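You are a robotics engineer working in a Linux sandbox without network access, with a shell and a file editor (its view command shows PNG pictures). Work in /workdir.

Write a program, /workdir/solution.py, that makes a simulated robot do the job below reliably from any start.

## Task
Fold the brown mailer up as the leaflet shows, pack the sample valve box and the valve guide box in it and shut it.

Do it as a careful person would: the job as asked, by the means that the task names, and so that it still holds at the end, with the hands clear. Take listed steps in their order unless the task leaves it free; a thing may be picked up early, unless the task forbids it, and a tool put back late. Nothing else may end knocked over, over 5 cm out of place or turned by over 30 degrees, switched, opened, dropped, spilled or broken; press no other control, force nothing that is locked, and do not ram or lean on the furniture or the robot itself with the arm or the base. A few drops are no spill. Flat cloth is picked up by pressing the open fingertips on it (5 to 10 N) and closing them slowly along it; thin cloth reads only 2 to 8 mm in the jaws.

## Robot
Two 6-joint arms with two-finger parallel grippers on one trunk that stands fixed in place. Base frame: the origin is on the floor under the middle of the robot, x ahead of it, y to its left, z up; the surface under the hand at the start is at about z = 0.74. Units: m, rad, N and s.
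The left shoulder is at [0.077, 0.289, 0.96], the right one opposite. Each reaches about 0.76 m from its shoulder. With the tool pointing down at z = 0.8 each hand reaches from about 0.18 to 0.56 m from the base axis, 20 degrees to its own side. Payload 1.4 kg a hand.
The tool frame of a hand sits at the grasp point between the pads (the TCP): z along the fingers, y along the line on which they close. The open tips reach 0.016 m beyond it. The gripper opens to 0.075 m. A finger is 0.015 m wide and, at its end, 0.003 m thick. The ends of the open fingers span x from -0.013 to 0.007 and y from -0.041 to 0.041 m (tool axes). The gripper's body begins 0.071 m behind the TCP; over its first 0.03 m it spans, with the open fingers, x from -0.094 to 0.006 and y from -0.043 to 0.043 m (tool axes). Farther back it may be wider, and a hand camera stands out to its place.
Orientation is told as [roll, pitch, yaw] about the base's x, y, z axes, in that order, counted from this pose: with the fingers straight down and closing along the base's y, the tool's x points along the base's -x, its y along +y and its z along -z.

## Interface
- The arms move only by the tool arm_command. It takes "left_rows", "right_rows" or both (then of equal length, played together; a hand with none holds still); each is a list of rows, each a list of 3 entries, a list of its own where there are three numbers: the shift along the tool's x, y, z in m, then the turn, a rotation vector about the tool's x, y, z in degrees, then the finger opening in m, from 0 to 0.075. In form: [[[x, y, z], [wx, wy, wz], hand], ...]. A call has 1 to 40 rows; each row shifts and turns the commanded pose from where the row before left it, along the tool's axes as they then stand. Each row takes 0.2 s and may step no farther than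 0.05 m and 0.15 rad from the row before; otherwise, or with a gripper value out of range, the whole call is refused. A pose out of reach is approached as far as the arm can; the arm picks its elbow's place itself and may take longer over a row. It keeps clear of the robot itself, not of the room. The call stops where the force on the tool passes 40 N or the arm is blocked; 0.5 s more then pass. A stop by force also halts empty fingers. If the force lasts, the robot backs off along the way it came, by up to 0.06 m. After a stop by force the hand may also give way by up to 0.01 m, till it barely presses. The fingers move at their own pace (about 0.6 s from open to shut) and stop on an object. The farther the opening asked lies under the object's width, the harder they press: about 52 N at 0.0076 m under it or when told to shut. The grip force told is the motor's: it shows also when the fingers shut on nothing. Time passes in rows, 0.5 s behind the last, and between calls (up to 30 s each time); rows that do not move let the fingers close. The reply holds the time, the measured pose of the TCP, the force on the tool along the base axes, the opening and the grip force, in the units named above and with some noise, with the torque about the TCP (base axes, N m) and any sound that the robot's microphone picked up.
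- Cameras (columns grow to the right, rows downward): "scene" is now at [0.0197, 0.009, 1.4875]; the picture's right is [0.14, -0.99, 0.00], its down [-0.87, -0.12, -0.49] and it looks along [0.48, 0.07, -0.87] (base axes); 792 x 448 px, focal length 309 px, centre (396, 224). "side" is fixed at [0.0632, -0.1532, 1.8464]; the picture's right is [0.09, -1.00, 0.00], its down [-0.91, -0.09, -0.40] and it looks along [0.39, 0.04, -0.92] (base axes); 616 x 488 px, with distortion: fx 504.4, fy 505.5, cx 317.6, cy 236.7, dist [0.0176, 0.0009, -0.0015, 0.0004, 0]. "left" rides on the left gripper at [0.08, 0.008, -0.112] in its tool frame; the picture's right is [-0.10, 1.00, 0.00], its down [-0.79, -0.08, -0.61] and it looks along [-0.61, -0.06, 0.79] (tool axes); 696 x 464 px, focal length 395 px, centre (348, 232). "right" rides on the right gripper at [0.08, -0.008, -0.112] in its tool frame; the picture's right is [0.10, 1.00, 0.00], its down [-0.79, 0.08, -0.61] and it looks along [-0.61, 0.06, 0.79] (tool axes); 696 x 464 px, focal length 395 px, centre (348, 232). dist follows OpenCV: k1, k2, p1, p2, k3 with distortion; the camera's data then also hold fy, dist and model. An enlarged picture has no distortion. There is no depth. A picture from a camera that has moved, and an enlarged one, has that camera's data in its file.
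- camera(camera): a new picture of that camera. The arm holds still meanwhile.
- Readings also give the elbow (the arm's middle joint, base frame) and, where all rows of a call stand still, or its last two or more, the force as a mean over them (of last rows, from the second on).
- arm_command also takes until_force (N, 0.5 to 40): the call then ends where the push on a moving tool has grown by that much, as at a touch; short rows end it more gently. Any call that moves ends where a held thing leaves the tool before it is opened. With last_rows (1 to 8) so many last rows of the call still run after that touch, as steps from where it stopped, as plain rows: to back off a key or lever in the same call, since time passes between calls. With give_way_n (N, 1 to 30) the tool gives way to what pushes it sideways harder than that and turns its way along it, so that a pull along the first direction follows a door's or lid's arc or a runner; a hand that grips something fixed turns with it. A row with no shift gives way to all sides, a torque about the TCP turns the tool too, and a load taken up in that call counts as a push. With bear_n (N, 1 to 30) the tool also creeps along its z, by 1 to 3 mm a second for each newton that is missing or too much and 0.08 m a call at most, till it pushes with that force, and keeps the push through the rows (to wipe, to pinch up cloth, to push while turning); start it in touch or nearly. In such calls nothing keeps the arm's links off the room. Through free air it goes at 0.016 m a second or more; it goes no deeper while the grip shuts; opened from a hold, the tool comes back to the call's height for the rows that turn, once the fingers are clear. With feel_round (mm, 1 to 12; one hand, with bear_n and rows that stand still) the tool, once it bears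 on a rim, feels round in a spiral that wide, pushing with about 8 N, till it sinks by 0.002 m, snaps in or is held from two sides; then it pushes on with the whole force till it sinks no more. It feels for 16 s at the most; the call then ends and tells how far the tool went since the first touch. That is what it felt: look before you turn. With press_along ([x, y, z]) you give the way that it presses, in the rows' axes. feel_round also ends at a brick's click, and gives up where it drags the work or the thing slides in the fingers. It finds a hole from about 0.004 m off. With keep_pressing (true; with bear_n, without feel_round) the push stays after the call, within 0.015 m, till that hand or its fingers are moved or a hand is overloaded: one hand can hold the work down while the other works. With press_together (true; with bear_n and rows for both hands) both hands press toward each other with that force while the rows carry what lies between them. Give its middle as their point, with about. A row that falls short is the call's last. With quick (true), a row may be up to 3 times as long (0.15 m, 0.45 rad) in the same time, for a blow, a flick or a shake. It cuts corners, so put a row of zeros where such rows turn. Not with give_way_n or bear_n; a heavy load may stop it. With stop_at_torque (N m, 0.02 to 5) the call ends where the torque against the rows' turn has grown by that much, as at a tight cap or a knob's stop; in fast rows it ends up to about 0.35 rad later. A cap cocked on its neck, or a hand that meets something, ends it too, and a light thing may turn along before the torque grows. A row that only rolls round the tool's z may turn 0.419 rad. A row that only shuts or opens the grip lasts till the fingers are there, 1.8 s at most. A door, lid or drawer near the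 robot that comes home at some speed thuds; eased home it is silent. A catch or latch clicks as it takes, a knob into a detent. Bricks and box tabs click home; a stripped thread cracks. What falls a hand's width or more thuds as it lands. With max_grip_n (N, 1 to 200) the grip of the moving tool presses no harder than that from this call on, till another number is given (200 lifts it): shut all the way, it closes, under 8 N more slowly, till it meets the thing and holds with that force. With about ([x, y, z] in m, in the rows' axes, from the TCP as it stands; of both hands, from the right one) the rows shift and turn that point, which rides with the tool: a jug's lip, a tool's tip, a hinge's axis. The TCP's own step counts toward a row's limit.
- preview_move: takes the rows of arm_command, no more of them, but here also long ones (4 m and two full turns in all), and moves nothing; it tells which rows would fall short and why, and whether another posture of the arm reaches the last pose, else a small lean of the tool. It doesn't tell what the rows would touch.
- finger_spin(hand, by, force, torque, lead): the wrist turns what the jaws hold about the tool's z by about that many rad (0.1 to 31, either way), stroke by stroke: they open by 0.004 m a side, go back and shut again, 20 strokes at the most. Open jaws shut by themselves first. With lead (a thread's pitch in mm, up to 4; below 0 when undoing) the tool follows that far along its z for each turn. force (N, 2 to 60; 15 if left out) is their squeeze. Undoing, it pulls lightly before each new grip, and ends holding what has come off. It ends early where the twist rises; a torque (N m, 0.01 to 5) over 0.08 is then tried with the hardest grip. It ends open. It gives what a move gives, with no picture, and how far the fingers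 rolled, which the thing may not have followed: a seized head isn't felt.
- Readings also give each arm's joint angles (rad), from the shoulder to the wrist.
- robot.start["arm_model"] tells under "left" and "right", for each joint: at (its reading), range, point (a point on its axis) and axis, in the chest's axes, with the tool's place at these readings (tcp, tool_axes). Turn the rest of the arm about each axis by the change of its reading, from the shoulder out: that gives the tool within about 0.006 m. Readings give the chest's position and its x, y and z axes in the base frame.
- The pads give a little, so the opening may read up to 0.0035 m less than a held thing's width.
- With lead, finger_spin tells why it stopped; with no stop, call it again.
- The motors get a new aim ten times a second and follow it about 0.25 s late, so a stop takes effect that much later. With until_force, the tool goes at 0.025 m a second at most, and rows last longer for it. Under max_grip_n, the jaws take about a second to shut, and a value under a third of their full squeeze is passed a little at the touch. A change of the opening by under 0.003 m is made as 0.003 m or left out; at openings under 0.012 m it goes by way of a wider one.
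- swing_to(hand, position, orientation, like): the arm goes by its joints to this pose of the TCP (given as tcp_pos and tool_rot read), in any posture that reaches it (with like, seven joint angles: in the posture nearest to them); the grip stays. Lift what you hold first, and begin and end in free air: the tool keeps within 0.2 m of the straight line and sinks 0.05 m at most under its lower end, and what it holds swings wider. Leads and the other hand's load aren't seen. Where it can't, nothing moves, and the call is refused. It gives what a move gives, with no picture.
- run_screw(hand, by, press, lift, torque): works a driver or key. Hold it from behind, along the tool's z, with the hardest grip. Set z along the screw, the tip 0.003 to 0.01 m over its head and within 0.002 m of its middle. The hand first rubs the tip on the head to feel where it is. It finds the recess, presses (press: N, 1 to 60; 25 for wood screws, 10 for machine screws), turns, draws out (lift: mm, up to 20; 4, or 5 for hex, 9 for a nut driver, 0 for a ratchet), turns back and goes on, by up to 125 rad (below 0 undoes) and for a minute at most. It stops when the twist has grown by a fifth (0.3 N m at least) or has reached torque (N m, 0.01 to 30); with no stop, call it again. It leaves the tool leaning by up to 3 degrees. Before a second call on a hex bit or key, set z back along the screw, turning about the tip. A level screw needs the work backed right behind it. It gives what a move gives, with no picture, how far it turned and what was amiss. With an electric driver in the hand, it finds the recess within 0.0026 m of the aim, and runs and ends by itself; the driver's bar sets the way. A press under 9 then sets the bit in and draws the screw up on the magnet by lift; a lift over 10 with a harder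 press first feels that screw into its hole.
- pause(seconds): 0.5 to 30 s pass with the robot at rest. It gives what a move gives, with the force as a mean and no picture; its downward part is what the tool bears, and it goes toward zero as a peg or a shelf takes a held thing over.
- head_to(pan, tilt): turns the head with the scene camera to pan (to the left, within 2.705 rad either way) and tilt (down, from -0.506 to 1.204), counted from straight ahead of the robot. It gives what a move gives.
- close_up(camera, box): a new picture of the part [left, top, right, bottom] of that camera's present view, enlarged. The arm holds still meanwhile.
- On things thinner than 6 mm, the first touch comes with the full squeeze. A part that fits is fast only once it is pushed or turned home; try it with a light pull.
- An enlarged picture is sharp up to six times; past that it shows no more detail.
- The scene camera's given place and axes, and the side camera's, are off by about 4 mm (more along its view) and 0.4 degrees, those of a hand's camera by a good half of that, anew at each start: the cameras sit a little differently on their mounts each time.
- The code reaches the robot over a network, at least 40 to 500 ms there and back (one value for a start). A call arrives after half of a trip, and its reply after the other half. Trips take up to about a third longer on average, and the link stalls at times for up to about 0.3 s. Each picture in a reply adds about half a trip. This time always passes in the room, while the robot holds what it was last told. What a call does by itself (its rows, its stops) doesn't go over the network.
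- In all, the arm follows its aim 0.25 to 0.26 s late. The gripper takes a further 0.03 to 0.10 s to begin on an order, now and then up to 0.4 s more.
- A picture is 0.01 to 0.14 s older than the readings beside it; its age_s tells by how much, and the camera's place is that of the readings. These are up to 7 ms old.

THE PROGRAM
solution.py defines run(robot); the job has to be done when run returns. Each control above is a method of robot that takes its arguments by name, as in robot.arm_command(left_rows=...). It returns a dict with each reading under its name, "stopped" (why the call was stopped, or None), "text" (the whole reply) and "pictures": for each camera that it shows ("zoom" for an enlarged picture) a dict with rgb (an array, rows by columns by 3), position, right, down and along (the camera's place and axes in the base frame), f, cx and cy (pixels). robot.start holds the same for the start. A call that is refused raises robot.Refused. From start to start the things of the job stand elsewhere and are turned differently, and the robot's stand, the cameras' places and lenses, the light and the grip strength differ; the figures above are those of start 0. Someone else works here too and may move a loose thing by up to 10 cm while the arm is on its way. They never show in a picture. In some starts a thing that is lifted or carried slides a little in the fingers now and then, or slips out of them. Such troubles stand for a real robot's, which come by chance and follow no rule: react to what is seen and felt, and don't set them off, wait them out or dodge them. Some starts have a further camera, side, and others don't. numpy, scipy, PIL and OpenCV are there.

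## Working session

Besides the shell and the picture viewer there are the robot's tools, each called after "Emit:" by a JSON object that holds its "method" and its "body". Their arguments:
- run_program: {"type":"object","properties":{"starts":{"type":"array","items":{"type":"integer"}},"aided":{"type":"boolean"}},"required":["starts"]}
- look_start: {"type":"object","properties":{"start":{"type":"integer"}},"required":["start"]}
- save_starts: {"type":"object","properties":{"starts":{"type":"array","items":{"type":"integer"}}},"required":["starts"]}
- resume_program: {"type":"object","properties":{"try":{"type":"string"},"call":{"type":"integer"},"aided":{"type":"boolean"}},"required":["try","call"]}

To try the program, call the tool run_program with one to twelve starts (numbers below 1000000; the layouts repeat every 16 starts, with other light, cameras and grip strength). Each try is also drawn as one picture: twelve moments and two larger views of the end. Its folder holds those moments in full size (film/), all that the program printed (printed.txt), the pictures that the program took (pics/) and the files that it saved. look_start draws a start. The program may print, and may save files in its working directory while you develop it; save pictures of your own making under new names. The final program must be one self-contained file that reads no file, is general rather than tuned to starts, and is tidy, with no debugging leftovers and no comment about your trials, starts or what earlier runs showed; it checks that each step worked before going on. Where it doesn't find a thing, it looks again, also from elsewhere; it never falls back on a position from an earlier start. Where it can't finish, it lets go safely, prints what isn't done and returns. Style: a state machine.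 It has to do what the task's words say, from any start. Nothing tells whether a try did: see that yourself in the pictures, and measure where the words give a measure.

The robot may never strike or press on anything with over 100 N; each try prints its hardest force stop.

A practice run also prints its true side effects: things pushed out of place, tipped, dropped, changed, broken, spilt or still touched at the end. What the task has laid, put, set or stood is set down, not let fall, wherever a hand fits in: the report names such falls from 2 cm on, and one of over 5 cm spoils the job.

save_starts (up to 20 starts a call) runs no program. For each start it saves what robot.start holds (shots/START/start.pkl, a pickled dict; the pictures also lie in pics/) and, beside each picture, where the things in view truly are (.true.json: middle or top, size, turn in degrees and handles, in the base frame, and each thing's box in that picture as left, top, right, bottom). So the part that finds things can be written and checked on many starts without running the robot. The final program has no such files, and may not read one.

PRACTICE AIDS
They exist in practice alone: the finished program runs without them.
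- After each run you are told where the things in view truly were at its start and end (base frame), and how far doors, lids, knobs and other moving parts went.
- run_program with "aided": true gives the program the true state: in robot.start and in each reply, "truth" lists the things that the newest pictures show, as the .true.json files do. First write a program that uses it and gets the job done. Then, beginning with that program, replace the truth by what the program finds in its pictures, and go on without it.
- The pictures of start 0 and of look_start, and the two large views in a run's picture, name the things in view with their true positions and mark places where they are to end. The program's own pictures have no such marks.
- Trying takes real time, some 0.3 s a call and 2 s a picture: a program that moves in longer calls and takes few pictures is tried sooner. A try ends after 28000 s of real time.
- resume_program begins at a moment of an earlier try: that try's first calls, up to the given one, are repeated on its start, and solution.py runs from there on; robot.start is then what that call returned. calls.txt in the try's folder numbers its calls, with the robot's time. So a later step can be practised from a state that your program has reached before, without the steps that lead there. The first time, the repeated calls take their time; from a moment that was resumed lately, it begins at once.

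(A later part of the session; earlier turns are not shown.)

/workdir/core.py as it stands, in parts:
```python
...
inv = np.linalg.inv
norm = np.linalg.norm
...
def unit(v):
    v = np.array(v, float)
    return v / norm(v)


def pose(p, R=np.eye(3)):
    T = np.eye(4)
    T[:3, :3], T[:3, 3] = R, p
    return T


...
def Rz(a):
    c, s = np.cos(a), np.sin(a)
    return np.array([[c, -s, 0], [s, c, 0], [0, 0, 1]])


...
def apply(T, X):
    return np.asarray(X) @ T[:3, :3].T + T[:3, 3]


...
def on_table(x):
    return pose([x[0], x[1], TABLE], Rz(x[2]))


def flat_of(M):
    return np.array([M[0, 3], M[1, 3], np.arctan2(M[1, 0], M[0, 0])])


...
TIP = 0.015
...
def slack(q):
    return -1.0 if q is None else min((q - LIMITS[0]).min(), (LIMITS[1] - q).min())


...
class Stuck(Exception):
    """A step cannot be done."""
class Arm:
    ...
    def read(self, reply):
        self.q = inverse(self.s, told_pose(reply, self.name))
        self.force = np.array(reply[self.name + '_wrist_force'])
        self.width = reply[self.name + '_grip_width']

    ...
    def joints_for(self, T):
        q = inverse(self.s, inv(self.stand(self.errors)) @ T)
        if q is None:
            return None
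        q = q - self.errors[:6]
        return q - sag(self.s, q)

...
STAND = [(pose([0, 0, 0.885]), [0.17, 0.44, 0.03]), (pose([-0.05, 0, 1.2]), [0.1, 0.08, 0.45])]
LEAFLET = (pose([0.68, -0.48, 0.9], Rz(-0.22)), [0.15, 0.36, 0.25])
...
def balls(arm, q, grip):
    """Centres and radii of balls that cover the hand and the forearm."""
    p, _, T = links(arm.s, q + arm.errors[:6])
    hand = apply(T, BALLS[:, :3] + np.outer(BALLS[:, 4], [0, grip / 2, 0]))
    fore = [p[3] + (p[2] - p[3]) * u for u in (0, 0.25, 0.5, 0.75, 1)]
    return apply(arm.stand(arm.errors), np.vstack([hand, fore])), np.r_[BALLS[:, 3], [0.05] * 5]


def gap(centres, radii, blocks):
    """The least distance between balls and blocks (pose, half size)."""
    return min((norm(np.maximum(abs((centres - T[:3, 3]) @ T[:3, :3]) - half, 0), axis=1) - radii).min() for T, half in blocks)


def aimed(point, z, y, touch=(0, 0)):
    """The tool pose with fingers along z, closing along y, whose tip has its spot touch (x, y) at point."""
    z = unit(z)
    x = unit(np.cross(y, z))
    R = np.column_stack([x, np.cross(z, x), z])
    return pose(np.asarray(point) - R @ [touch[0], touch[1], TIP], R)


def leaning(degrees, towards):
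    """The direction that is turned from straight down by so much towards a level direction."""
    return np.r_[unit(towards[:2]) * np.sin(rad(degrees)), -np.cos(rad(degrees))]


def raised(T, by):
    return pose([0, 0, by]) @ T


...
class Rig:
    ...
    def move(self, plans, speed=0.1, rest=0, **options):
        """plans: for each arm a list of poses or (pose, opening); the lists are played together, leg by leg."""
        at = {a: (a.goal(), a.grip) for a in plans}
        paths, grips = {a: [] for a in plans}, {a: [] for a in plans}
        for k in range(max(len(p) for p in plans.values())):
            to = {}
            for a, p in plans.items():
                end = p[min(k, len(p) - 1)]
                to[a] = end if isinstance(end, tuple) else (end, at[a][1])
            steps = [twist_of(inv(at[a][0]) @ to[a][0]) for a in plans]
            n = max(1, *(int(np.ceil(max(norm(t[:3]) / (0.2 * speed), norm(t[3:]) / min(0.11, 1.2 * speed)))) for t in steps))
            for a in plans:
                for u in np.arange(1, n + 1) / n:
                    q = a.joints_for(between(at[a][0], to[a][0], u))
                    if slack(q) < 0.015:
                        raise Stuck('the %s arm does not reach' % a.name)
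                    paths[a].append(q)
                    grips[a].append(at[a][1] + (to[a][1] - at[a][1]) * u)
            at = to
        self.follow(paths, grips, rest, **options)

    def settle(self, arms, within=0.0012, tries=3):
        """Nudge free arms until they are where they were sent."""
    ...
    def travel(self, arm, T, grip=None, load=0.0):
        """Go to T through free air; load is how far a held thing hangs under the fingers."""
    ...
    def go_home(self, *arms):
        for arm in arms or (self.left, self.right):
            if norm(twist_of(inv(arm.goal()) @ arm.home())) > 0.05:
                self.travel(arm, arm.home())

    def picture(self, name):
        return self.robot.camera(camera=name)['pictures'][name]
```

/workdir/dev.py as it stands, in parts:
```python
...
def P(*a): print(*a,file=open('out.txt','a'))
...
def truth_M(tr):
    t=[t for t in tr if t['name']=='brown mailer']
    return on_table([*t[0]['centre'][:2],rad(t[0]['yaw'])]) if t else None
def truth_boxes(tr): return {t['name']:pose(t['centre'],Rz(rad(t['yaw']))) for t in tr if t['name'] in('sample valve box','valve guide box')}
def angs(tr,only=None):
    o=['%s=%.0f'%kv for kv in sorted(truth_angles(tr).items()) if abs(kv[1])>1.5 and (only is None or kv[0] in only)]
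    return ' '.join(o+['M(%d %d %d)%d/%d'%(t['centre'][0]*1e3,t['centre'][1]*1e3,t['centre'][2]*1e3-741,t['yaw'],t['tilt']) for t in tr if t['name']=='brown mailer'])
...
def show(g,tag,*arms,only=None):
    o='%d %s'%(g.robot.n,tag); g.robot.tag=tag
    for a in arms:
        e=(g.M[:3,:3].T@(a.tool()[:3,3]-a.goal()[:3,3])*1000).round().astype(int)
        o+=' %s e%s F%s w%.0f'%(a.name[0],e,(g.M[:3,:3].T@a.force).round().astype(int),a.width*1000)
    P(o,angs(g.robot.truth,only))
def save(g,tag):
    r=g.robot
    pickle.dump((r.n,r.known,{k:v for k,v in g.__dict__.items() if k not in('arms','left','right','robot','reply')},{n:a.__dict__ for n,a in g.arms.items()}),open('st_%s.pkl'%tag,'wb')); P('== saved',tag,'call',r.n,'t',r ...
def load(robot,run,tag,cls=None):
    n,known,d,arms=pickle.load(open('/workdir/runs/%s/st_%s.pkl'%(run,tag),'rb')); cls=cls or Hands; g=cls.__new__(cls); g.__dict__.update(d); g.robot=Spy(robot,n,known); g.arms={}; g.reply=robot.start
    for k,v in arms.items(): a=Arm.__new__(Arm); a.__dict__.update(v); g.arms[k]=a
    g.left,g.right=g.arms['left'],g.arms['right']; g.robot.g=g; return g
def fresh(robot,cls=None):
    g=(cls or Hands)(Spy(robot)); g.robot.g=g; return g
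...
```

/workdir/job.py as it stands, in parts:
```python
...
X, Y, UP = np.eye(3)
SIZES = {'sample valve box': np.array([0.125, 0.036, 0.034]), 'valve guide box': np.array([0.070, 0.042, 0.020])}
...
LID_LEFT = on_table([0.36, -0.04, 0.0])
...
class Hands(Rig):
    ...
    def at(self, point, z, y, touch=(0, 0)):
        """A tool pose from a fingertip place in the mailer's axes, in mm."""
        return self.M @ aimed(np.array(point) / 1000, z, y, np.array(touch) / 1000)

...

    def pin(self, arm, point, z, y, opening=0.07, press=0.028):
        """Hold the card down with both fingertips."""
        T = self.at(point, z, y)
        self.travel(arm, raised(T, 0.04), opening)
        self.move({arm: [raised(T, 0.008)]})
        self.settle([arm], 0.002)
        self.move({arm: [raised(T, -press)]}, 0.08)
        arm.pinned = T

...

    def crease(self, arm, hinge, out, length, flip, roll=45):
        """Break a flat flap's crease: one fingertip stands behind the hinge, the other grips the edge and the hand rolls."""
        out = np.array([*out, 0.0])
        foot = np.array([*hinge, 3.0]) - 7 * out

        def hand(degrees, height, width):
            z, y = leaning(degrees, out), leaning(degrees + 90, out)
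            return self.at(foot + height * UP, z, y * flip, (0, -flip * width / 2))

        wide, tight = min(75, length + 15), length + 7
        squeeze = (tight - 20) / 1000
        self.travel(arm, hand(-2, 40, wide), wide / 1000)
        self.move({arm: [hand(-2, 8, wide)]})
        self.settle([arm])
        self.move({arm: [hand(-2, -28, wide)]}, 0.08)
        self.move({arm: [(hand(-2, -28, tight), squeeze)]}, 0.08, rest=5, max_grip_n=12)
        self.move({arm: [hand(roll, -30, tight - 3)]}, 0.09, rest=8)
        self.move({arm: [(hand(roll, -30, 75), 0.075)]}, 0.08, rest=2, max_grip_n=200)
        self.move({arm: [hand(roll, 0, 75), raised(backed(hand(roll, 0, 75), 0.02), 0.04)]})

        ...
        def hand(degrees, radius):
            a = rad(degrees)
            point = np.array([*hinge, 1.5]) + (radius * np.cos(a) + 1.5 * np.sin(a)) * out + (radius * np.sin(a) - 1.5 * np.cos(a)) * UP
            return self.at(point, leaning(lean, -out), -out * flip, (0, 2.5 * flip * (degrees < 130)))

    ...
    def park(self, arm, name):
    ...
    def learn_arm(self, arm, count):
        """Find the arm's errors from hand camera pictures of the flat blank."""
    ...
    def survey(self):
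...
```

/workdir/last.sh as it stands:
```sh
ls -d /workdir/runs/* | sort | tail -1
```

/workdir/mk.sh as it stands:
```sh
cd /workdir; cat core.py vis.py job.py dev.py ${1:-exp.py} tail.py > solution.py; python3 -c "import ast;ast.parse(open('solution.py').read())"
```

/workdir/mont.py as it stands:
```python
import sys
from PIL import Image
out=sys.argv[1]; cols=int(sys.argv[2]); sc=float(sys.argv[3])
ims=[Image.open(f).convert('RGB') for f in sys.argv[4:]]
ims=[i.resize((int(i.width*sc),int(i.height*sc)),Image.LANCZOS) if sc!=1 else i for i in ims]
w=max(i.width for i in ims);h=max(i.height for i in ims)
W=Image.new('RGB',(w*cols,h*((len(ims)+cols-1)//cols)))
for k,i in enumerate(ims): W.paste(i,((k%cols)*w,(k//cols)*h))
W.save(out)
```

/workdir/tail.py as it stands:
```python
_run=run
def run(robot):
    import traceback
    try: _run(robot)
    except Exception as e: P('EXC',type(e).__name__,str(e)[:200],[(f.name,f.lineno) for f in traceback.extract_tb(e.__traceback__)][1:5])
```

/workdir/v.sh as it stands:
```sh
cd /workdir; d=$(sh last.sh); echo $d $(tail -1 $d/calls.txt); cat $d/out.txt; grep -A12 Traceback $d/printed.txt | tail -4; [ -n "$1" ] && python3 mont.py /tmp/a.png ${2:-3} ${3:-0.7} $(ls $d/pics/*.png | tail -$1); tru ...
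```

```bash
cd /workdir && cat vis.py && cat geo.py && cat fake.py
```

```text
import cv2
def arc(cx,cy,r,a0,a1,n): return [(cx+r*np.cos(a),cy+r*np.sin(a)) for a in np.radians(np.linspace(a0,a1,n))]
def mirror(pts): return [(-x,y) for x,y in pts[::-1]]
def flipy(pts): return [(x,-y) for x,y in pts[::-1]]
EAR=[(90,59.7),(138,59.7),(141.5,63.5),(141.5,101),(117,115.5),(90,117.3)]
OUTER=[(93.2,-56.5),(98,-57.8),(156.4,-57.8),(156.4,57.8),(98,57.8),(93.2,56.5)]
TOP=[(156.4,-54.3),(163.1,-54),(163.1,54),(156.4,54.3)]
INNER=[(163.1,-54),(223.4,-50.7),(223.4,50.7),(163.1,54)]
WING=[(82,121.5),(91,122.5),(101,127),(112,135.5),(124,149.5),(135.5,168),(135.5,203),(82,222)]
TUCK=[(77,229.1)]+arc(54,262,23,0,90,5); TUCK=TUCK+mirror(TUCK)
FRONT=[(-90,-56.5),(-90,-119.5)]+arc(0,-119.5,11,180,0,7)+[(90,-119.5),(90,-56.5)]
# name: parent, point on hinge, hinge axis, outline (counter-clockwise, flat, mm)
PANELS={'base':(None,None,None,[(-93.2,-56.5),(93.2,-56.5),(93.2,56.5),(-93.2,56.5)]),
 'F':('base',(0,-56.5),(-1,0),FRONT),'B':('base',(0,56.5),(1,0),[(-90,56.5),(90,56.5),(90,119.5),(-90,119.5)]),
 'L':('B',(0,119.5),(1,0),[(-82,119.5),(82,119.5),(82,229.1),(-82,229.1)]),'T':('L',(0,229.1),(1,0),TUCK)}
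for n,s in(('r',1),('l',-1)):
    m=(lambda p:p) if s>0 else mirror
    PANELS.update({n+'FE':('F',(90*s,0),(0,-s),m(flipy(EAR))),n+'BE':('B',(90*s,0),(0,-s),m(EAR)),n+'O':('base',(93.2*s,0),(0,-s),m(OUTER)),
      n+'T':(n+'O',(156.4*s,0),(0,-s),m(TOP)),n+'I':(n+'T',(163.1*s,0),(0,-s),m(INNER)),n+'W':('L',(82*s,0),(0,-s),m(WING))})
SLOTS=[[(sx*86.5+a,sy*29.5+b) for a,b in((-2.3,-11.7),(-2.3,11.7),(2.3,11.7),(2.3,-11.7))] for sx in(1,-1) for sy in(1,-1)]
def frames(ang):
    out={}
    for n,(par,p,ax,_) in PANELS.items():
        if par is None: out[n]=np.eye(4); continue
        R=turn(np.array([*ax,0])*np.radians(ang.get(n,0))); c=np.array([*p,1.5])/1000
        out[n]=out[par]@pose(c-R@c,R)
    return out
def campose(c): return pose(c['position'],Rotation.from_matrix(np.column_stack([c['right'],c['down'],c['along']])).as_matrix())
def pix(c,X):
    z=np.maximum(X[...,2],1e-3); x=X[...,0]/z; y=X[...,1]/z
    if c.get('dist') is not None:
        k1,k2,p1,p2,k3=c['dist']; r=np.minimum(x*x+y*y,2); g=1+k1*r+k2*r*r+k3*r**3
        x,y=x*g+2*p1*x*y+p2*(r+2*x*x), y*g+p1*(r+2*y*y)+2*p2*x*y
    return np.stack([c['cx']-.5+c['f']*x,c['cy']-.5+c.get('fy',c['f'])*y],-1)
def flat_mask(res,half):
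    n=int(2*half/res); m=np.zeros((n,n),np.uint8)
    for P_ in PANELS.values(): cv2.fillPoly(m,[np.round((np.array(P_[3])+half)/res*16-8).astype(np.int32)],1,shift=4)
    return m
def flat_edges(step=4):
    m=flat_mask(0.5,320); X=[];N=[]
    for poly in [p[3] for p in PANELS.values()]+SLOTS:
        poly=np.array(poly,float); slot=len(poly)==4 and np.ptp(poly[:,0])<5
        for a,b in zip(poly,np.roll(poly,-1,0)):
            L=np.linalg.norm(b-a); t=(b-a)/L; nr=np.array([t[1],-t[0]])
            if L<4: continue
            k=max(1,int((L-3)/step))
            for u in (np.arange(k)+.5)/k*(L-3)+1.5:
                p=a+t*u; o=((p+nr*3.5+320)/0.5).astype(int)
                if abs(p[0])>223 and 16<abs(p[1])<43: continue
                if slot or not m[o[1],o[0]]: X.append([*p,3]); N.append([*nr,0])
    return np.array(X)/1000,np.array(N)
FX,FN=flat_edges()
def classes(rgb):
    f=cv2.GaussianBlur(rgb,(0,0),0.7).astype(np.float32)+2; r,g,b=f[...,0],f[...,1],f[...,2]
    brown=(r>1.06*g)&(r<1.55*g)&(g>1.03*b)&(g<1.8*b)&(r>45)
    green=(g>1.15*r)&(g>0.95*b)&(g>22)
    return brown,green
def sample(img,uv): return cv2.remap(img,uv[...,0].astype(np.float32),uv[...,1].astype(np.float32),cv2.INTER_LINEAR,borderMode=cv2.BORDER_CONSTANT)
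def find_blank(cams,z=0.743):
    res=5.; xs=np.arange(-150,1000,res); ys=np.arange(-750,750,res); X,Y=np.meshgrid(xs,ys); W=np.stack([X/1000,Y/1000,X*0+z],-1)
    ev=np.zeros(X.shape,np.float32)
    for c in cams:
        br,gr=classes(c['rgb']); Xc=apply(inv(campose(c)),W)
        ev+=sample(br.astype(np.float32)-gr,pix(c,Xc))*(Xc[...,2]>0.05)
    ev=np.clip(ev,-1,1); m=flat_mask(res,320); ring=cv2.dilate(m,np.ones((9,9)))-m; t=m.astype(np.float32)-ring
    best=(-1e9,)
    pad=cv2.copyMakeBorder(ev,64,63,64,63,cv2.BORDER_CONSTANT,value=0)
    for a in range(0,360,3):
        tr=cv2.warpAffine(t,cv2.getRotationMatrix2D((63.5,63.5),-a,1),(128,128))
        _,v,_,l=cv2.minMaxLoc(cv2.matchTemplate(pad,tr,cv2.TM_CCORR))
        if v>best[0]: best=(v,a,xs[l[0]]-res/2,ys[l[1]]-res/2)
    return pose([best[2]/1000,best[3]/1000,0.74],Rz(np.radians(best[1]))),best[0]/abs(t).sum()
def fit_flat(c,T,sig=(0.02,0.07),spans=(40,28,18,10,6,4,4)):
    """T: blank in camera frame. Returns refined T, information matrix (twist in camera frame), count, rms."""
    br,gr=classes(c['rgb']); red=cv2.GaussianBlur(c['rgb'][...,0].astype(np.float32),(0,0),0.8); brf=br.astype(np.float32); grf=gr.astype(np.float32)
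    h,w=red.shape; T0=T.copy(); prior=np.diag([sig[0]**-2]*3+[sig[1]**-2]*3)
    for span in spans:
        Xc=apply(T,FX); u=pix(c,Xc); tan=pix(c,apply(T,FX+np.cross([0,0,1],FN)*1e-3))-u; nr=np.stack([tan[:,1],-tan[:,0]],1); nr/=np.linalg.norm(nr,axis=1)[:,None]+1e-9
        nr*=np.sign(np.sum(nr*(pix(c,apply(T,FX+FN*1e-3))-u),1))[:,None]
        ok=(Xc[:,2]>0.04)&(u[:,0]>4)&(u[:,0]<w-5)&(u[:,1]>4)&(u[:,1]<h-5)
        if ok.sum()<12: return T0,np.zeros((6,6)),0,9
        Xc,u,nr=Xc[ok],u[ok],nr[ok]; s=np.arange(-span-1,span+2.); S=u[:,None]+s[None,:,None]*nr[:,None]
        v=sample(red,S); g=(v[:,:-2]-v[:,2:]); S=S[:,1:-1]; d=nr[:,None]
        side=(3+c['f']*0.0035/Xc[:,2])[:,None,None]
        good=(sample(brf,S-3*d)>0.6)&((sample(grf,S+3*d)>0.5)|(sample(grf,S+side*d)>0.5))
        sc=g*good/(v[:,:-2]+20)*(1-0.4*(s[1:-1]/span)**2); k=np.clip(sc.argmax(1),1,g.shape[1]-2); i=np.arange(len(k))
        a,b,e=g[i,k-1],g[i,k],g[i,k+1]; off=s[1:-1][k]+np.clip(0.5*(a-e)/np.minimum(a-2*b+e,-1e-6),-1,1)
        ok=sc[i,k]>0.08; Xc,nr,tgt=Xc[ok],nr[ok],(u+off[:,None]*nr)[ok]
        if ok.sum()<12: return T0,np.zeros((6,6)),0,9
        for it in range(4):
            r=np.sum((pix(c,Xc)-tgt)*nr,1)
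            gx=np.stack([np.sum((pix(c,Xc+e*1e-5)-tgt)*nr,1)-r for e in np.eye(3)],1)/1e-5
            J=np.hstack([gx,np.cross(Xc,gx)]); scale=max(0.6,span/(3+2*it)); wt=1/(1+(r/scale)**2)**(1 if it<2 else 2)
            H=(J*wt[:,None]).T@J/(scale*3)**2; D=T@inv(T0); x0=np.r_[D[:3,3],turn_of(D[:3,:3])]
            dx=twist(-np.linalg.solve(H+prior,J.T@(wt*r)/(scale*3)**2+prior@x0)); T=dx@T; Xc=apply(dx,Xc)
    return T,H,int((abs(r)<1.5).sum()),float(np.sqrt(np.sum(wt*r*r)/wt.sum()))
def draw(c,T,ang={},col=(255,0,255),img=None):
    img=c['rgb'].copy() if img is None else img; Fr=frames(ang)
    for n,P_ in PANELS.items():
        X=apply(T@Fr[n],np.array([[*p,3 if not ang else 1.5] for p in P_[3]])/1000)
        if X[:,2].min()>0.02: cv2.polylines(img,[np.round(pix(c,X)*16).astype(np.int32)],True,col,1,cv2.LINE_AA,4)
    return img
def calibrate(arm, views, M, hold=0.003):
    """views: (q, way, blank in camera, information). Fits the arm's errors and the blank's place."""
    m0 = flat_of(M); roots = []
    for q, way, T, H in views:
        noise = np.diag([0.0005 ** 2] * 3 + [0.002 ** 2] * 3)
        roots.append(np.linalg.cholesky(inv(inv(H + np.eye(6)) + noise)).T)
    def misfit(x):
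        Mx = on_table(m0 + x[18:])
        r = [W @ twist_of(inv(arm.camera_at(q, way, x[:18])) @ Mx @ inv(T)) for (q, way, T, H), W in zip(views, roots)]
        return np.concatenate(r + [x[:18] / arm.SPREAD, x[18:] / [hold, hold, 3 * hold]])
    f = least_squares(misfit, np.r_[arm.errors, 0, 0, 0], x_scale=0.01, loss='soft_l1', f_scale=2.5)
    arm.errors = f.x[:18]
    return f
# offline geometry: clearances and rendering
from scipy.spatial import ConvexHull
def box(x0,x1,y0,y1,z0,z1): return np.array([[x,y,z] for x in(x0,x1) for y in(y0,y1) for z in(z0,z1)],float)
def capsule(a,b,r,n=8):
    a,b=np.array(a,float),np.array(b,float); d=unit(b-a); u=unit(np.cross(d,[.3,.5,.81])); v=np.cross(d,u)
    ring=np.array([u*np.cos(t)+v*np.sin(t) for t in np.arange(n)*2*np.pi/n])*r
    return np.vstack([a+ring,b+ring])
SEC=[(15,-5,6.5,2.5),(-10,-27,7.3,6),(-25,-39,8,13),(-43,-55,8.6,21),(-55,-90,9,25),(-63,-90,9,25)]
class Piece:
    def __init__(s,name,V):
        s.name=name; s.V=V; h=ConvexHull(V); s.E=np.unique(h.equations.round(7),axis=0); s.F=h.simplices; s.N=h.equations[:,:3]
        ed={tuple(sorted((f[i],f[(i+1)%3]))) for f in s.F for i in range(3)}
        s.P=np.vstack([np.linspace(V[a],V[b],int(norm(V[a]-V[b])/0.008)+2) for a,b in ed])
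def mk_hand():
    o=[]
    for sg in(1,-1):
        for k in range(len(SEC)-1):
            V=[[x,sg*y,z] for z,x0,x1,t in SEC[k:k+2] for x in(x0,x1) for y in(0,t)]
            o.append((Piece('tip' if k==0 else 'finger',np.array(V)/1000),sg))
    for n,V in(('body',box(-94,6,-43,43,-90,-63)),('motor',capsule((-44,0,-90),(-44,0,-150),29)),('cam',box(76,104,-22,22,-134,-106)),('stick',capsule((-20,0,-125),(80,0,-125),8)),('wrist',capsule((-44,0,-140),(-44,0,-200),36))):
        o.append((Piece(n,V/1000),0))
    return o
HANDP=mk_hand()
def hand_pieces(T,w,s=None,arm=True):
    o=[(p,T@pose([0,sg*w/2,0])) for p,sg in HANDP]
    q=inverse(s,T) if s and arm else None
    if q is not None:
        p,R,_=links(s,q)
        o+=[(Piece(n,capsule(a,b,r)),np.eye(4)) for n,a,b,r in(('j4',p[4],p[3]+unit(p[3]-p[4])*0.03,0.042),('fore',p[3],p[2],0.04),('upper',p[2],p[1],0.045))]
    return o
def panel_pts(n,step=3):
    poly=np.array(PANELS[n][3],np.float32); lo,hi=poly.min(0),poly.max(0)
    g=[(x,y) for x in np.arange(lo[0],hi[0],step*2) for y in np.arange(lo[1],hi[1],step*2) if cv2.pointPolygonTest(poly,(float(x),float(y)),False)>=0]
    for a,b in zip(poly,np.roll(poly,-1,0)): g+=list(np.linspace(a,b,int(norm(a-b)/step)+2))
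    return np.array([[*p,1.5] for p in g])/1000
PP={n:panel_pts(n) for n in PANELS}
def dist(piece,T,X):
    Y=apply(inv(T),X); return (Y@piece.E[:,:3].T+piece.E[:,3]).max(1).min()
PLATE=Piece('plate',box(-.15,.125,-.42,.42,.885,.90))
def clearances(hands,M,ang,limit=0.004):
    """hands: {name:(T,w)} -> {(hand,part,what):mm}"""
    out={}; Fr=frames(ang); W={n:apply(M@Fr[n],PP[n]) for n in PANELS}; hp={h:hand_pieces(T,w,SIDE[h]) for h,(T,w) in hands.items()}
    def note(k,d,lim=limit):
        if d<lim: out[k]=min(out.get(k,99),round(d*1000))
    for h,ps in hp.items():
        for p,T in ps:
            V=apply(T,p.V); lo,hi=V.min(0)-0.02,V.max(0)+0.02
            note((h[0],p.name,'table'),V[:,2].min()-TABLE)
            if lo[0]<0.16 and p.name!='upper': note((h[0],p.name,'plate'),dist(PLATE,np.eye(4),apply(T,p.P)),0.03)
            for n,X in W.items():
                X=X[((X>lo)&(X<hi)).all(1)]
                if len(X): note((h[0],p.name,n),dist(p,T,X)-0.0015)
    if len(hp)==2:
        X=np.vstack([apply(T,p.P) for p,T in hp['left']])
        for p,T in hp['right']: note(('r',p.name,'LEFT'),dist(p,T,X),0.02)
    return out
def render(hands,M,ang,eye=(-300,-750,550),at=(0,20,60),f=1000,size=(520,400),extra=[],text='',arm=False):
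    eye=apply(M,np.array(eye)/1000); at=apply(M,np.array(at)/1000); z=unit(at-eye); x=unit(np.cross(z,[0,0.001,1])); C=inv(pose(eye,np.column_stack([x,np.cross(z,x),z])))
    Wd,H=size; img=np.zeros((H,Wd,3),np.uint8); img[:]=(70,120,90); zb=np.zeros((H,Wd)); ids=np.zeros((H,Wd),int); cnt=[0]
    def face(V,col,n=None):
        X=apply(C,V)
        if X[:,2].min()<0.03: return
        uv=X[:,:2]/X[:,2:]*f+[Wd/2,H/2]; x0,y0=np.maximum(uv.min(0).astype(int),0); x1,y1=np.minimum(uv.max(0).astype(int)+2,[Wd,H])
        if x1<=x0 or y1<=y0: return
        m=np.zeros((y1-y0,x1-x0),np.uint8); cv2.fillPoly(m,[np.round((uv-[x0,y0])*16).astype(np.int32)],1,shift=4)
        nr=np.linalg.svd(X-X.mean(0))[2][2]; d=nr@X[0]
        if abs(d)<1e-5: return
        u,v=np.meshgrid((np.arange(x0,x1)-Wd/2)/f,(np.arange(y0,y1)-H/2)/f); iz=np.clip((nr[0]*u+nr[1]*v+nr[2])/d,1/X[:,2].max(),1/X[:,2].min())
        k=(m>0)&(iz>zb[y0:y1,x0:x1]); zb[y0:y1,x0:x1][k]=iz[k]; img[y0:y1,x0:x1][k]=np.array(col)*(0.55+0.45*abs(nr@unit([.3,.6,.75]))); ids[y0:y1,x0:x1][k]=cnt[0]
    Fr=frames(ang)
    for n,P_ in PANELS.items(): cnt[0]+=1; face(apply(M@Fr[n],np.array([[*p,1.5] for p in P_[3]])/1000),(225,185,130))
    items=[(p,T,(110,130,230) if h=='left' else (230,110,110)) for h,(T0,w) in hands.items() for p,T in hand_pieces(T0,w,SIDE[h],arm)]+extra
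    for p,T,col in items:
        cnt[0]+=1; V=apply(T,p.V)
        for fa in p.F: face(V[fa],col)
    e=(ids!=np.roll(ids,1,0))|(ids!=np.roll(ids,1,1)); img[e]=img[e]*0.4
    cv2.putText(img,text,(4,14),0,0.45,(255,255,255),1,cv2.LINE_AA)
    return img
def sheet(imgs,cols=3,out='/tmp/a.png'):
    while len(imgs)%cols: imgs.append(imgs[0]*0)
    Image.fromarray(np.vstack([np.hstack(imgs[i:i+cols]) for i in range(0,len(imgs),cols)])).save(out)
# offline dry run: reach, ways and (with -c) clearances at the ends of calls
import sys,pickle,os,json
from PIL import Image
src=open('/workdir/solution.py').read(); G={'__name__':'x'}; exec(src,G); exec(open('/workdir/geo.py').read(),G); G['Image']=Image; globals().update({k:v for k,v in G.items() if k[:2]!='__'})
G['P']=lambda *a:None
G['save']=lambda *a:None
G['cheat']=lambda g:None
G['DRY']=True
def sh(g,tag,*a,**k): g.robot.tag=tag
G['show']=sh
os.chdir('/tmp'); os.path.exists('log.pkl') and os.remove('log.pkl')
class Refused(Exception): pass
class Fake:
    Refused=Refused
    def __init__(s,n):
        s.start=pickle.load(open('/workdir/shots/%d/start.pkl'%n,'rb'))
        t=json.load(open('/workdir/shots/%d/pics/000_scene.true.json'%n)); s.start['truth']=t if isinstance(t,list) else t['things']
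        s.T={a:told_pose(s.start,a) for a in SIDE}; s.w={a:0.075 for a in SIDE}; s.g=None; s.seen={}
    def rep(s):
        r={'stopped':None,'t':0,'pictures':{**s.start['pictures'],'zoom':s.start['pictures']['scene']}}
        for a in SIDE:
            r[a+'_tcp_pos']=s.T[a][:3,3]; r[a+'_tool_rot']=Rotation.from_matrix(s.T[a][:3,:3]@DOWN).as_euler('xyz'); r[a+'_wrist_force']=[0,0,0]; r[a+'_grip_width']=s.w[a]; r[a+'_finger_force']=0
        return r
    def swing_to(s,hand,position,orientation,like):
        s.T[hand]=pose(position,Rotation.from_euler('xyz',orientation).as_matrix()@DOWN); return s.rep()
    def arm_command(s,**k):
        for a in SIDE:
            for r in k.get(a+'_rows',[]):
                assert norm(r[0])<=0.05 and norm(rad(r[1]))<=0.15 and 0<=r[2]<=0.075,r
                s.T[a]=s.T[a]@twist(np.r_[r[0],rad(r[1])]); s.w[a]=r[2]
        return s.rep()
    def __getattr__(s,k): return lambda **kw:s.rep()
f=Fake(int(sys.argv[1]))
ol=G['load']
def ld(robot,*a,**k):
    f.start.pop('truth'); g=ol(robot,*a,**k)
    for n,arm in g.arms.items(): f.T[n]=arm.told.copy(); f.w[n]=arm.grip; arm.q=arm.aim.copy()
    return g
G['load']=ld; G['LAG'][:]=0; G['PLAY'][:]=0
G['_run'](f); print('dry run ok')
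```

```bash
cd /workdir && sh mk.sh && echo built
```

```text
built
```

Emit:
{"method": "run_program", "body": {"starts": [13], "aided": true}}

```text
start 13: the program ran to its end; ended at 167 s after 63 calls; force stops 1, the hardest at 40 N; side effects: sample box is still touched; picture: runs/023_start13/film.png
truly, at the start (base frame, m): brown mailer middle [0.356, -0.043, 0.741], turned -91.0 degrees; sample valve box middle [0.353, 0.221, 0.757], turned -167.0 degrees; brown mailer inside top [0.36, -0.043, 0.743], turned -91.0 degrees; valve guide box middle [0.416, -0.375, 0.75], turned 103.0 degrees; brown mailer left front ear middle [0.27, 0.073, 0.741], turned to -0.0 degrees (shut 90.0, open 0.0); brown mailer left outer wall middle [0.357, 0.082, 0.741], turned to -0.0 degrees (shut 90.0, open 0.0); brown mailer left wall top middle [0.357, 0.117, 0.741], turned to 0.0 degrees (shut 90.0, open 0.0); brown mailer left inner wall middle [0.358, 0.151, 0.741], turned to 0.0 degrees (shut 90.0, open 0.0); brown mailer right front ear middle [0.268, -0.157, 0.741], turned to -0.0 degrees (shut 90.0, open 0.0); brown mailer right outer wall middle [0.354, -0.168, 0.741], turned to -0.0 degrees (shut 90.0, open 0.0); brown mailer right wall top middle [0.354, -0.203, 0.741], turned to 0.0 degrees (shut 90.0, open 0.0); brown mailer front wall middle [0.268, -0.042, 0.741], turned to 0.0 degrees (shut 90.0, open 0.0); brown mailer right inner wall middle [0.354, -0.237, 0.741], turned to 0.0 degrees (shut 90.0, open 0.0); brown mailer left back ear middle [0.444, 0.071, 0.741], turned to 0.0 degrees (shut 90.0, open 0.0); brown mailer right back ear middle [0.441, -0.159, 0.741], turned to 0.0 degrees (shut 90.0, open 0.0); brown mailer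 back wall middle [0.444, -0.044, 0.741], turned to -0.0 degrees (shut 90.0, open 0.0)
truly, at the end (base frame, m): brown mailer middle [0.357, -0.051, 0.742], turned -88.0 degrees; sample valve box middle [0.531, 0.433, 0.757], turned 157.0 degrees; brown mailer inside top [0.361, -0.051, 0.743], turned -88.0 degrees; valve guide box middle [0.386, -0.476, 0.75], turned 180.0 degrees; brown mailer back wall middle [0.445, -0.049, 0.741], turned to -0.0 degrees (shut 90.0, open 0.0); brown mailer left outer wall middle [0.354, 0.074, 0.742], turned to 0.0 degrees (shut 90.0, open 0.0); brown mailer left back ear middle [0.441, 0.066, 0.742], turned to 0.0 degrees (shut 90.0, open 0.0); brown mailer front wall middle [0.27, -0.053, 0.742], turned to 0.0 degrees (shut 90.0, open 0.0); brown mailer left wall top middle [0.353, 0.109, 0.742], turned to -0.0 degrees (shut 90.0, open 0.0); brown mailer left front ear middle [0.267, 0.061, 0.742], turned to 0.0 degrees (shut 90.0, open 0.0); brown mailer right outer wall middle [0.361, -0.176, 0.742], turned to 0.0 degrees (shut 90.0, open 0.0); brown mailer right back ear middle [0.447, -0.164, 0.742], turned to 0.0 degrees (shut 90.0, open 0.0); brown mailer lid middle [0.532, -0.046, 0.742], turned to 0.0 degrees (shut 90.0, open 0.0); brown mailer left lid wing middle [0.529, 0.059, 0.742], turned to 0.0 degrees (shut 90.0, open 0.0); brown mailer left inner wall middle [0.352, 0.143, 0.742], turned to -0.0 degrees (shut 90.0, open 0.0); brown mailer right front ear middle [0.274, -0.168, 0.742], turned to 0.0 degrees (shut 90.0, open 0.0)
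truly, parts that move: brown mailer left front ear turns from 90 (shut) to 0 (open) degrees: -0 at the start, -0 to -0 on the way, 0 at the end; brown mailer left outer wall turns from 90 (shut) to 0 (open) degrees: -0 at the start, -0 to -0 on the way, 0 at the end; brown mailer left wall top turns from 90 (shut) to 0 (open) degrees: 0 at the start, 0 to 0 on the way, -0 at the end; brown mailer left inner wall turns from 90 (shut) to 0 (open) degrees: 0 at the start, 0 to 0 on the way, -0 at the end; brown mailer right front ear turns from 90 (shut) to 0 (open) degrees: -0 at the start, -0 to -0 on the way, 0 at the end; brown mailer right outer wall turns from 90 (shut) to 0 (open) degrees: -0 at the start, -0 to -0 on the way, 0 at the end; brown mailer right wall top turns from 90 (shut) to 0 (open) degrees: 0 at the start, 0 to 0 on the way, -0 at the end; brown mailer front wall turns from 90 (shut) to 0 (open) degrees: 0 at the start, 0 to 0 on the way, 0 at the end
```

```bash
cd /workdir && sh v.sh; tail -12 runs/023_start13/calls.txt | cut -c1-200
```

```text
/workdir/runs/023_start13 63 166.9 s arm_command
M [ 0.356 -0.039 -1.579] [ 0.356 -0.043 -1.588]
cal (4, np.float64(6.286313017395684)) [-0.003  0.002  0.004  0.056 -0.017 -0.023  0.016  0.005 -0.001  0.008 -0.013  0.   ]
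cal (4, np.float64(5.864648428681097)) [ 0.006  0.001  0.011 -0.026  0.013 -0.051  0.     0.008  0.    -0.002 -0.017  0.   ]
50 parked M(356 -43 0)-91/0
{'sample valve box': array([0.531, 0.433, 2.74 ]), 'valve guide box': array([ 0.386, -0.476,  3.142])}
bel [ 0.356 -0.034 -0.004]
seen [ 0.381 -0.022  0.017]
58 drag M(357 -51 1)-88/0
  ~ 63 stopped in row 2 (left hand) the force on the tool passed its limit at 40 N (the readings are from 
EXC Stuck a move was cut short: stopped in row 2 (left hand): the force on the tool passed its limit at 40 N (the readings are from after the stop); the commanded pose is now the measured one [('run', 826), ('drag', 605), ('move', 316), ('follow', 295)]
52 139.5 s arm_command
53 140.8 s arm_command
54 141.9 s arm_command
55 147.4 s arm_command
56 149.3 s arm_command
57 155.8 s arm_command
58 156.0 s close_up
59 162.7 s arm_command
60 164.0 s arm_command
61 164.9 s arm_command
62 165.8 s arm_command
63 166.9 s arm_command
```

View /workdir/runs/023_start13/film.png

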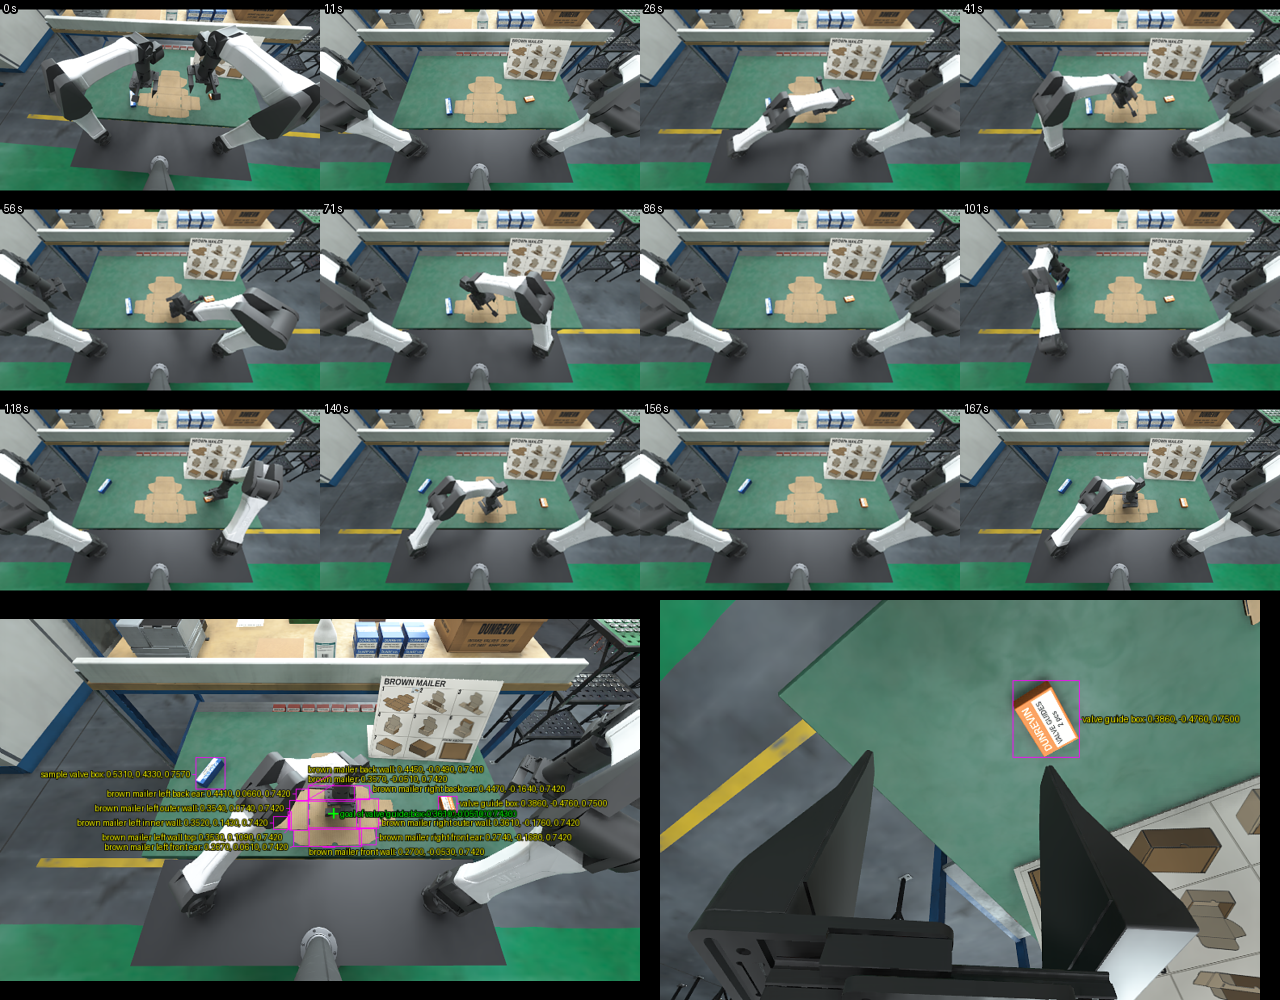

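```bash
cd /workdir && cat L.py && cat > lv.py <<'E'
import sys,pickle
exec(open('/workdir/L.py').read())
exec(open('/workdir/geo.py').read())
exec(open('/workdir/dev.py').read())
def logs(d):
    f=open(d+'/log.pkl','rb'); o=[]
    while True:
        try: o.append(pickle.load(f))
        except EOFError: return o
if __name__=='__main__':
    import subprocess
    d=sys.argv[1] if len(sys.argv)>1 and sys.argv[1]!='-' else subprocess.check_output(['sh','last.sh']).decode().strip()
    a,b=(int(sys.argv[2]),int(sys.argv[3])) if len(sys.argv)>3 else (0,999)
    for e in logs(d):
        if a<=e['n']<=b:
            s='%d'%e['n']
            for h,(T,w,G,F,ff) in e['hands'].items():
                s+=' %s tip%s e%s F%s w%.0f'%(h[0],(apply(T,[0,0,TIP])*1000-[0,0,740]).round().astype(int),((T-G)[:3,3]*1000).round().astype(int),np.round(F).astype(int),w*1000)
            print(s,angs(e['truth']))
E
python3 lv.py - 50 63; ls runs
```

```text
from PIL import Image
import json,glob,time,sys
for _f in('core','vis','job','dev','geo'): exec(open('/workdir/%s.py'%_f).read())
def loadpic(p):
    p=p.replace('.png',''); c=json.load(open(p+'.json')); c['rgb']=np.array(Image.open(p+'.png').convert('RGB')); return c
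50 l tip[269 500 225] e[-1  0  0] F[1 1 0] w75 r tip[ 389 -470   73] e[ 0  1 -1] F[ 0  0 -1] w75 M(356 -43 0)-91/0
51 l tip[269 500 225] e[-1  0  0] F[1 2 0] w75 r tip[ 269 -499  226] e[-1  1  1] F[-1  1 -1] w75 M(356 -43 0)-91/0
52 l tip[357 -41  53] e[ 1 -2  0] F[-1  4  0] w70 r tip[ 269 -500  227] e[-1  0  2] F[-1  1  0] w75 M(356 -43 0)-91/0
53 l tip[355 -39  11] e[-1 -1  0] F[ 0 -1  0] w70 r tip[ 269 -500  227] e[-1  0  2] F[ 0  0 -1] w75 M(356 -43 0)-91/0
54 l tip[355 -41   4] e[-1 -2 13] F[0 1 8] w70 r tip[ 269 -500  227] e[-1  0  2] F[-1  1  0] w75 M(356 -43 0)-91/0
55 l tip[358 -35   4] e[-2  4 13] F[-1  1  2] w70 r tip[ 269 -500  227] e[-1  0  2] F[0 0 0] w75 M(357 -51 0)-88/0
56 l tip[356 -32  45] e[ 0  2 -4] F[ 2 -2 -1] w70 r tip[ 269 -500  228] e[-1  0  3] F[ 0  0 -1] w75 M(357 -51 1)-88/0
57 l tip[268 502 225] e[-2  2  0] F[0 0 0] w70 r tip[ 269 -500  228] e[-1  0  3] F[0 1 0] w75 M(357 -51 1)-88/0
59 l tip[382 -24  54] e[ 2 -2  1] F[-3  4  0] w70 r tip[ 269 -501  228] e[-1  0  3] F[0 1 0] w75 M(357 -51 1)-88/0
60 l tip[379 -23  10] e[-2 -1 -1] F[0 0 1] w70 r tip[ 269 -501  228] e[-1  0  3] F[0 0 0] w75 M(357 -51 1)-88/0
61 l tip[382 -20  10] e[ 1  2 -1] F[-1  1  1] w70 r tip[ 269 -501  228] e[-1 -1  3] F[1 0 0] w75 M(357 -51 1)-88/0
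62 l tip[380 -22  11] e[0 0 0] F[-1  1  0] w70 r tip[ 269 -501  228] e[-1 -1  3] F[ 0 -1  0] w75 M(357 -51 1)-88/0
63 l tip[382 -24   5] e[ 1 -2 14] F[0 0 0] w70 r tip[ 270 -501  228] e[ 0 -1  3] F[0 0 0] w75 M(357 -51 1)-88/0
002_start6
003_start6
004_start6
005_start6
006_start6
007_start6
008_start0
008_start13
008_start6
009_start6
010_start13
011_start13
012_start13
013_start13
014_start13
015_start13
016_start13
017_start13
018_start13
019_start13
020_start13
021_start13
022_start13
023_start13
```

```bash
cd /workdir && python3 - <<'E'
import re
s=open('core.py').read()
s=s.replace('''            n = max(1, *(int(np.ceil(max(norm(t[:3]) / (0.2 * speed), norm(t[3:]) / min(0.11, 1.2 * speed)))) for t in steps))''',
'''            v = speed[min(k, len(speed) - 1)] if isinstance(speed, list) else speed
            n = max(1, *(int(np.ceil(max(norm(t[:3]) / (0.2 * v), norm(t[3:]) / min(0.11, 1.2 * v)))) for t in steps))''')
open('core.py','w').write(s)
s=open('job.py').read()
a=s.index('    def pin(self'); b=s.index('    def crease(')
s=s[:a]+'''    def press(self, spots, depth):
        """Set hovering fingertips down gently at their spots and bear on them."""
        self.move({a: [raised(T, 0.007)] for a, T in spots.items()})
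        self.settle(list(spots), 0.002)
        self.move({a: [raised(T, -0.005), raised(T, -depth)] for a, T in spots.items()}, [0.022, 0.06])

    def pin(self, arm, point, z, y, opening=0.07, depth=0.028):
        """Hold the card down with both fingertips."""
        arm.pinned = self.at(point, z, y)
        self.travel(arm, raised(arm.pinned, 0.04), opening)
        self.press({arm: arm.pinned}, depth)

    def unpin(self, arm):
        self.move({arm: [raised(arm.pinned, 0.04)]}, 0.08)

    def stroke(self, arm, points):
        """Poses that lead the shut fingertips over points, and how many of them are in easy reach."""
        best = (0, 0, [])
        blocks = STAND + [LEAFLET] + [(T, SIZES[name] / 2) for name, T in self.boxes.items()]
        for lean, roll in ((20, 0), (35, 0), (5, 1.3), (5, -1.3), (25, 1.3), (25, -1.3)):
            way, spare = [], 0.3
            for p in points:
                away = unit((p - [0.06, 0.3 * arm.s, 0]) * [1, 1, 0])
                T = aimed(p, leaning(lean, away), np.cross(UP, away)) @ pose([0, 0, 0], Rz(roll))
                joints = [arm.joints_for(raised(T, h)) for h in (0, 0.05)]
                if min(map(slack, joints)) < 0.06 or min(gap(*balls(arm, q, 0), blocks) for q in joints) < 0.005:
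                    break
                way.append(T)
                spare = min(spare, slack(joints[0]))
            best = max(best, (len(way), spare, way), key=lambda b: b[:2])
        return best[2]

    def drag(self, goal):
        """Slide the flat blank towards goal under a fingertip of each hand, as far as one stroke gets."""
        start, end = flat_of(self.M), flat_of(goal)
        end[2] = start[2] + (end[2] - start[2] + np.pi) % (2 * np.pi) - np.pi
        places = [on_table(start + (end - start) * u) for u in np.linspace(0, 1, 13)]
        spots = [(0, 255), (0, 175), (0, -85), (0, 0), (190, 0), (-190, 0), (125, 0), (-125, 0), (105, 185), (-105, 185),
                 (115, -88), (-115, -88), (115, 88), (-115, 88)]
        ways = {a: [self.stroke(a, [apply(M, [x / 1000, y / 1000, 0.003]) for M in places]) for x, y in spots] for a in self.arms.values()}
        best = (0, 0, None)
        for p, left in zip(spots, ways[self.left]):
            for q, right in zip(spots, ways[self.right]):
                lever, count = norm(np.subtract(p, q)), 0
                for A, B in zip(left, right) if lever > 200 else []:
                    (a, ra), (b, rb) = balls(self.left, self.left.joints_for(A), 0), balls(self.right, self.right.joints_for(B), 0)
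                    if (norm(a[:, None] - b, axis=2) - ra[:, None] - rb).min() < 0.04:
                        break
                    count += 1
                best = max(best, (count, lever, {self.left: left[:count], self.right: right[:count]}), key=lambda b: b[:2])
        count, _, plans = best
        if count < 3:
            raise Stuck('the hands do not reach the blank')
        for arm, way in plans.items():
            self.travel(arm, raised(way[0], 0.04), 0.0)
        self.press({a: way[0] for a, way in plans.items()}, 0.018)
        self.move({a: [raised(T, -0.018) for T in way[1:]] for a, way in plans.items()}, 0.07, rest=2)
        self.move({a: [way[-1], raised(way[-1], 0.05)] for a, way in plans.items()}, [0.03, 0.1])
        self.M = places[count - 1]

'''+s[b:]
s=s.replace('''        self.move({arm: [hand(-2, 8, wide)]})
        self.settle([arm])
        self.move({arm: [hand(-2, -28, wide)]}, 0.08)
''','''        self.press({arm: hand(-2, 0, wide)}, 0.028)
''')
open('job.py','w').write(s)
E
cat > exp.py <<'E'
def run(robot):
    g=fresh(robot); L,R=g.left,g.right
    g.survey(); P('M',flat_of(g.M),flat_of(truth_M(g.robot.truth)))
    g.shift=g.M@inv(truth_M(g.robot.truth)); g.boxes={k:g.shift@v for k,v in truth_boxes(g.robot.truth).items()}
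    for a in(L,R): P('cal',g.learn_arm(a,4),a.errors[:12])
    g.park(L,'sample valve box'); g.go_home(L); g.park(R,'valve guide box'); show(g,'parked'); save(g,'P')
    for k in range(3):
        d=flat_of(inv(LID_LEFT)@g.M)
        if norm(d[:2])<0.015 and abs(d[2])<0.06: break
        g.drag(LID_LEFT); P('bel',flat_of(g.M)); show(g,'drag'); g.go_home(); g.survey(); P('seen',flat_of(g.M)); show(g,'drag')
    for a in(L,R): P('cal',g.learn_arm(a,8),a.errors[:12])
    g.picture('scene'); g.shift=g.M@inv(truth_M(g.robot.truth)); save(g,'A')
E
sh mk.sh; time python3 fake.py 13
```

```text
Traceback (most recent call last):
  File "/workdir/fake.py", line 40, in <module>
    G['_run'](f); print('dry run ok')
    ~~~~~~~~~^^^
  File "<string>", line 834, in run
  File "<string>", line 741, in learn_arm
UnboundLocalError: cannot access local variable 'fit' where it is not associated with a value

real	0m1.361s
user	0m1.378s
sys	0m0.077s
```

```bash
cd /workdir && python3 - <<'E'
s=open('fake.py').read()
s=s.replace("G['load']=ld;","""def sv(g):
    g.go_home()
    if g.M is None: g.M=truth_M(g.robot.truth)
G['Hands'].survey=sv; G['Hands'].learn_arm=lambda g,a,n:0; G['Hands'].see_flat=lambda g:0
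G['load']=ld;""")
open('fake.py','w').write(s)
E
for s in 13 8 14 15 3 6; do ( time python3 fake.py $s ) 2>&1 | grep -v "^$\|user\|sys" | tail -2 | tr '\n' ' '; echo; done
```

```text
dry run ok real	0m1.250s 
dry run ok real	0m2.180s 
dry run ok real	0m1.751s 
dry run ok real	0m1.485s 
dry run ok real	0m1.387s 
dry run ok real	0m1.411s 
```

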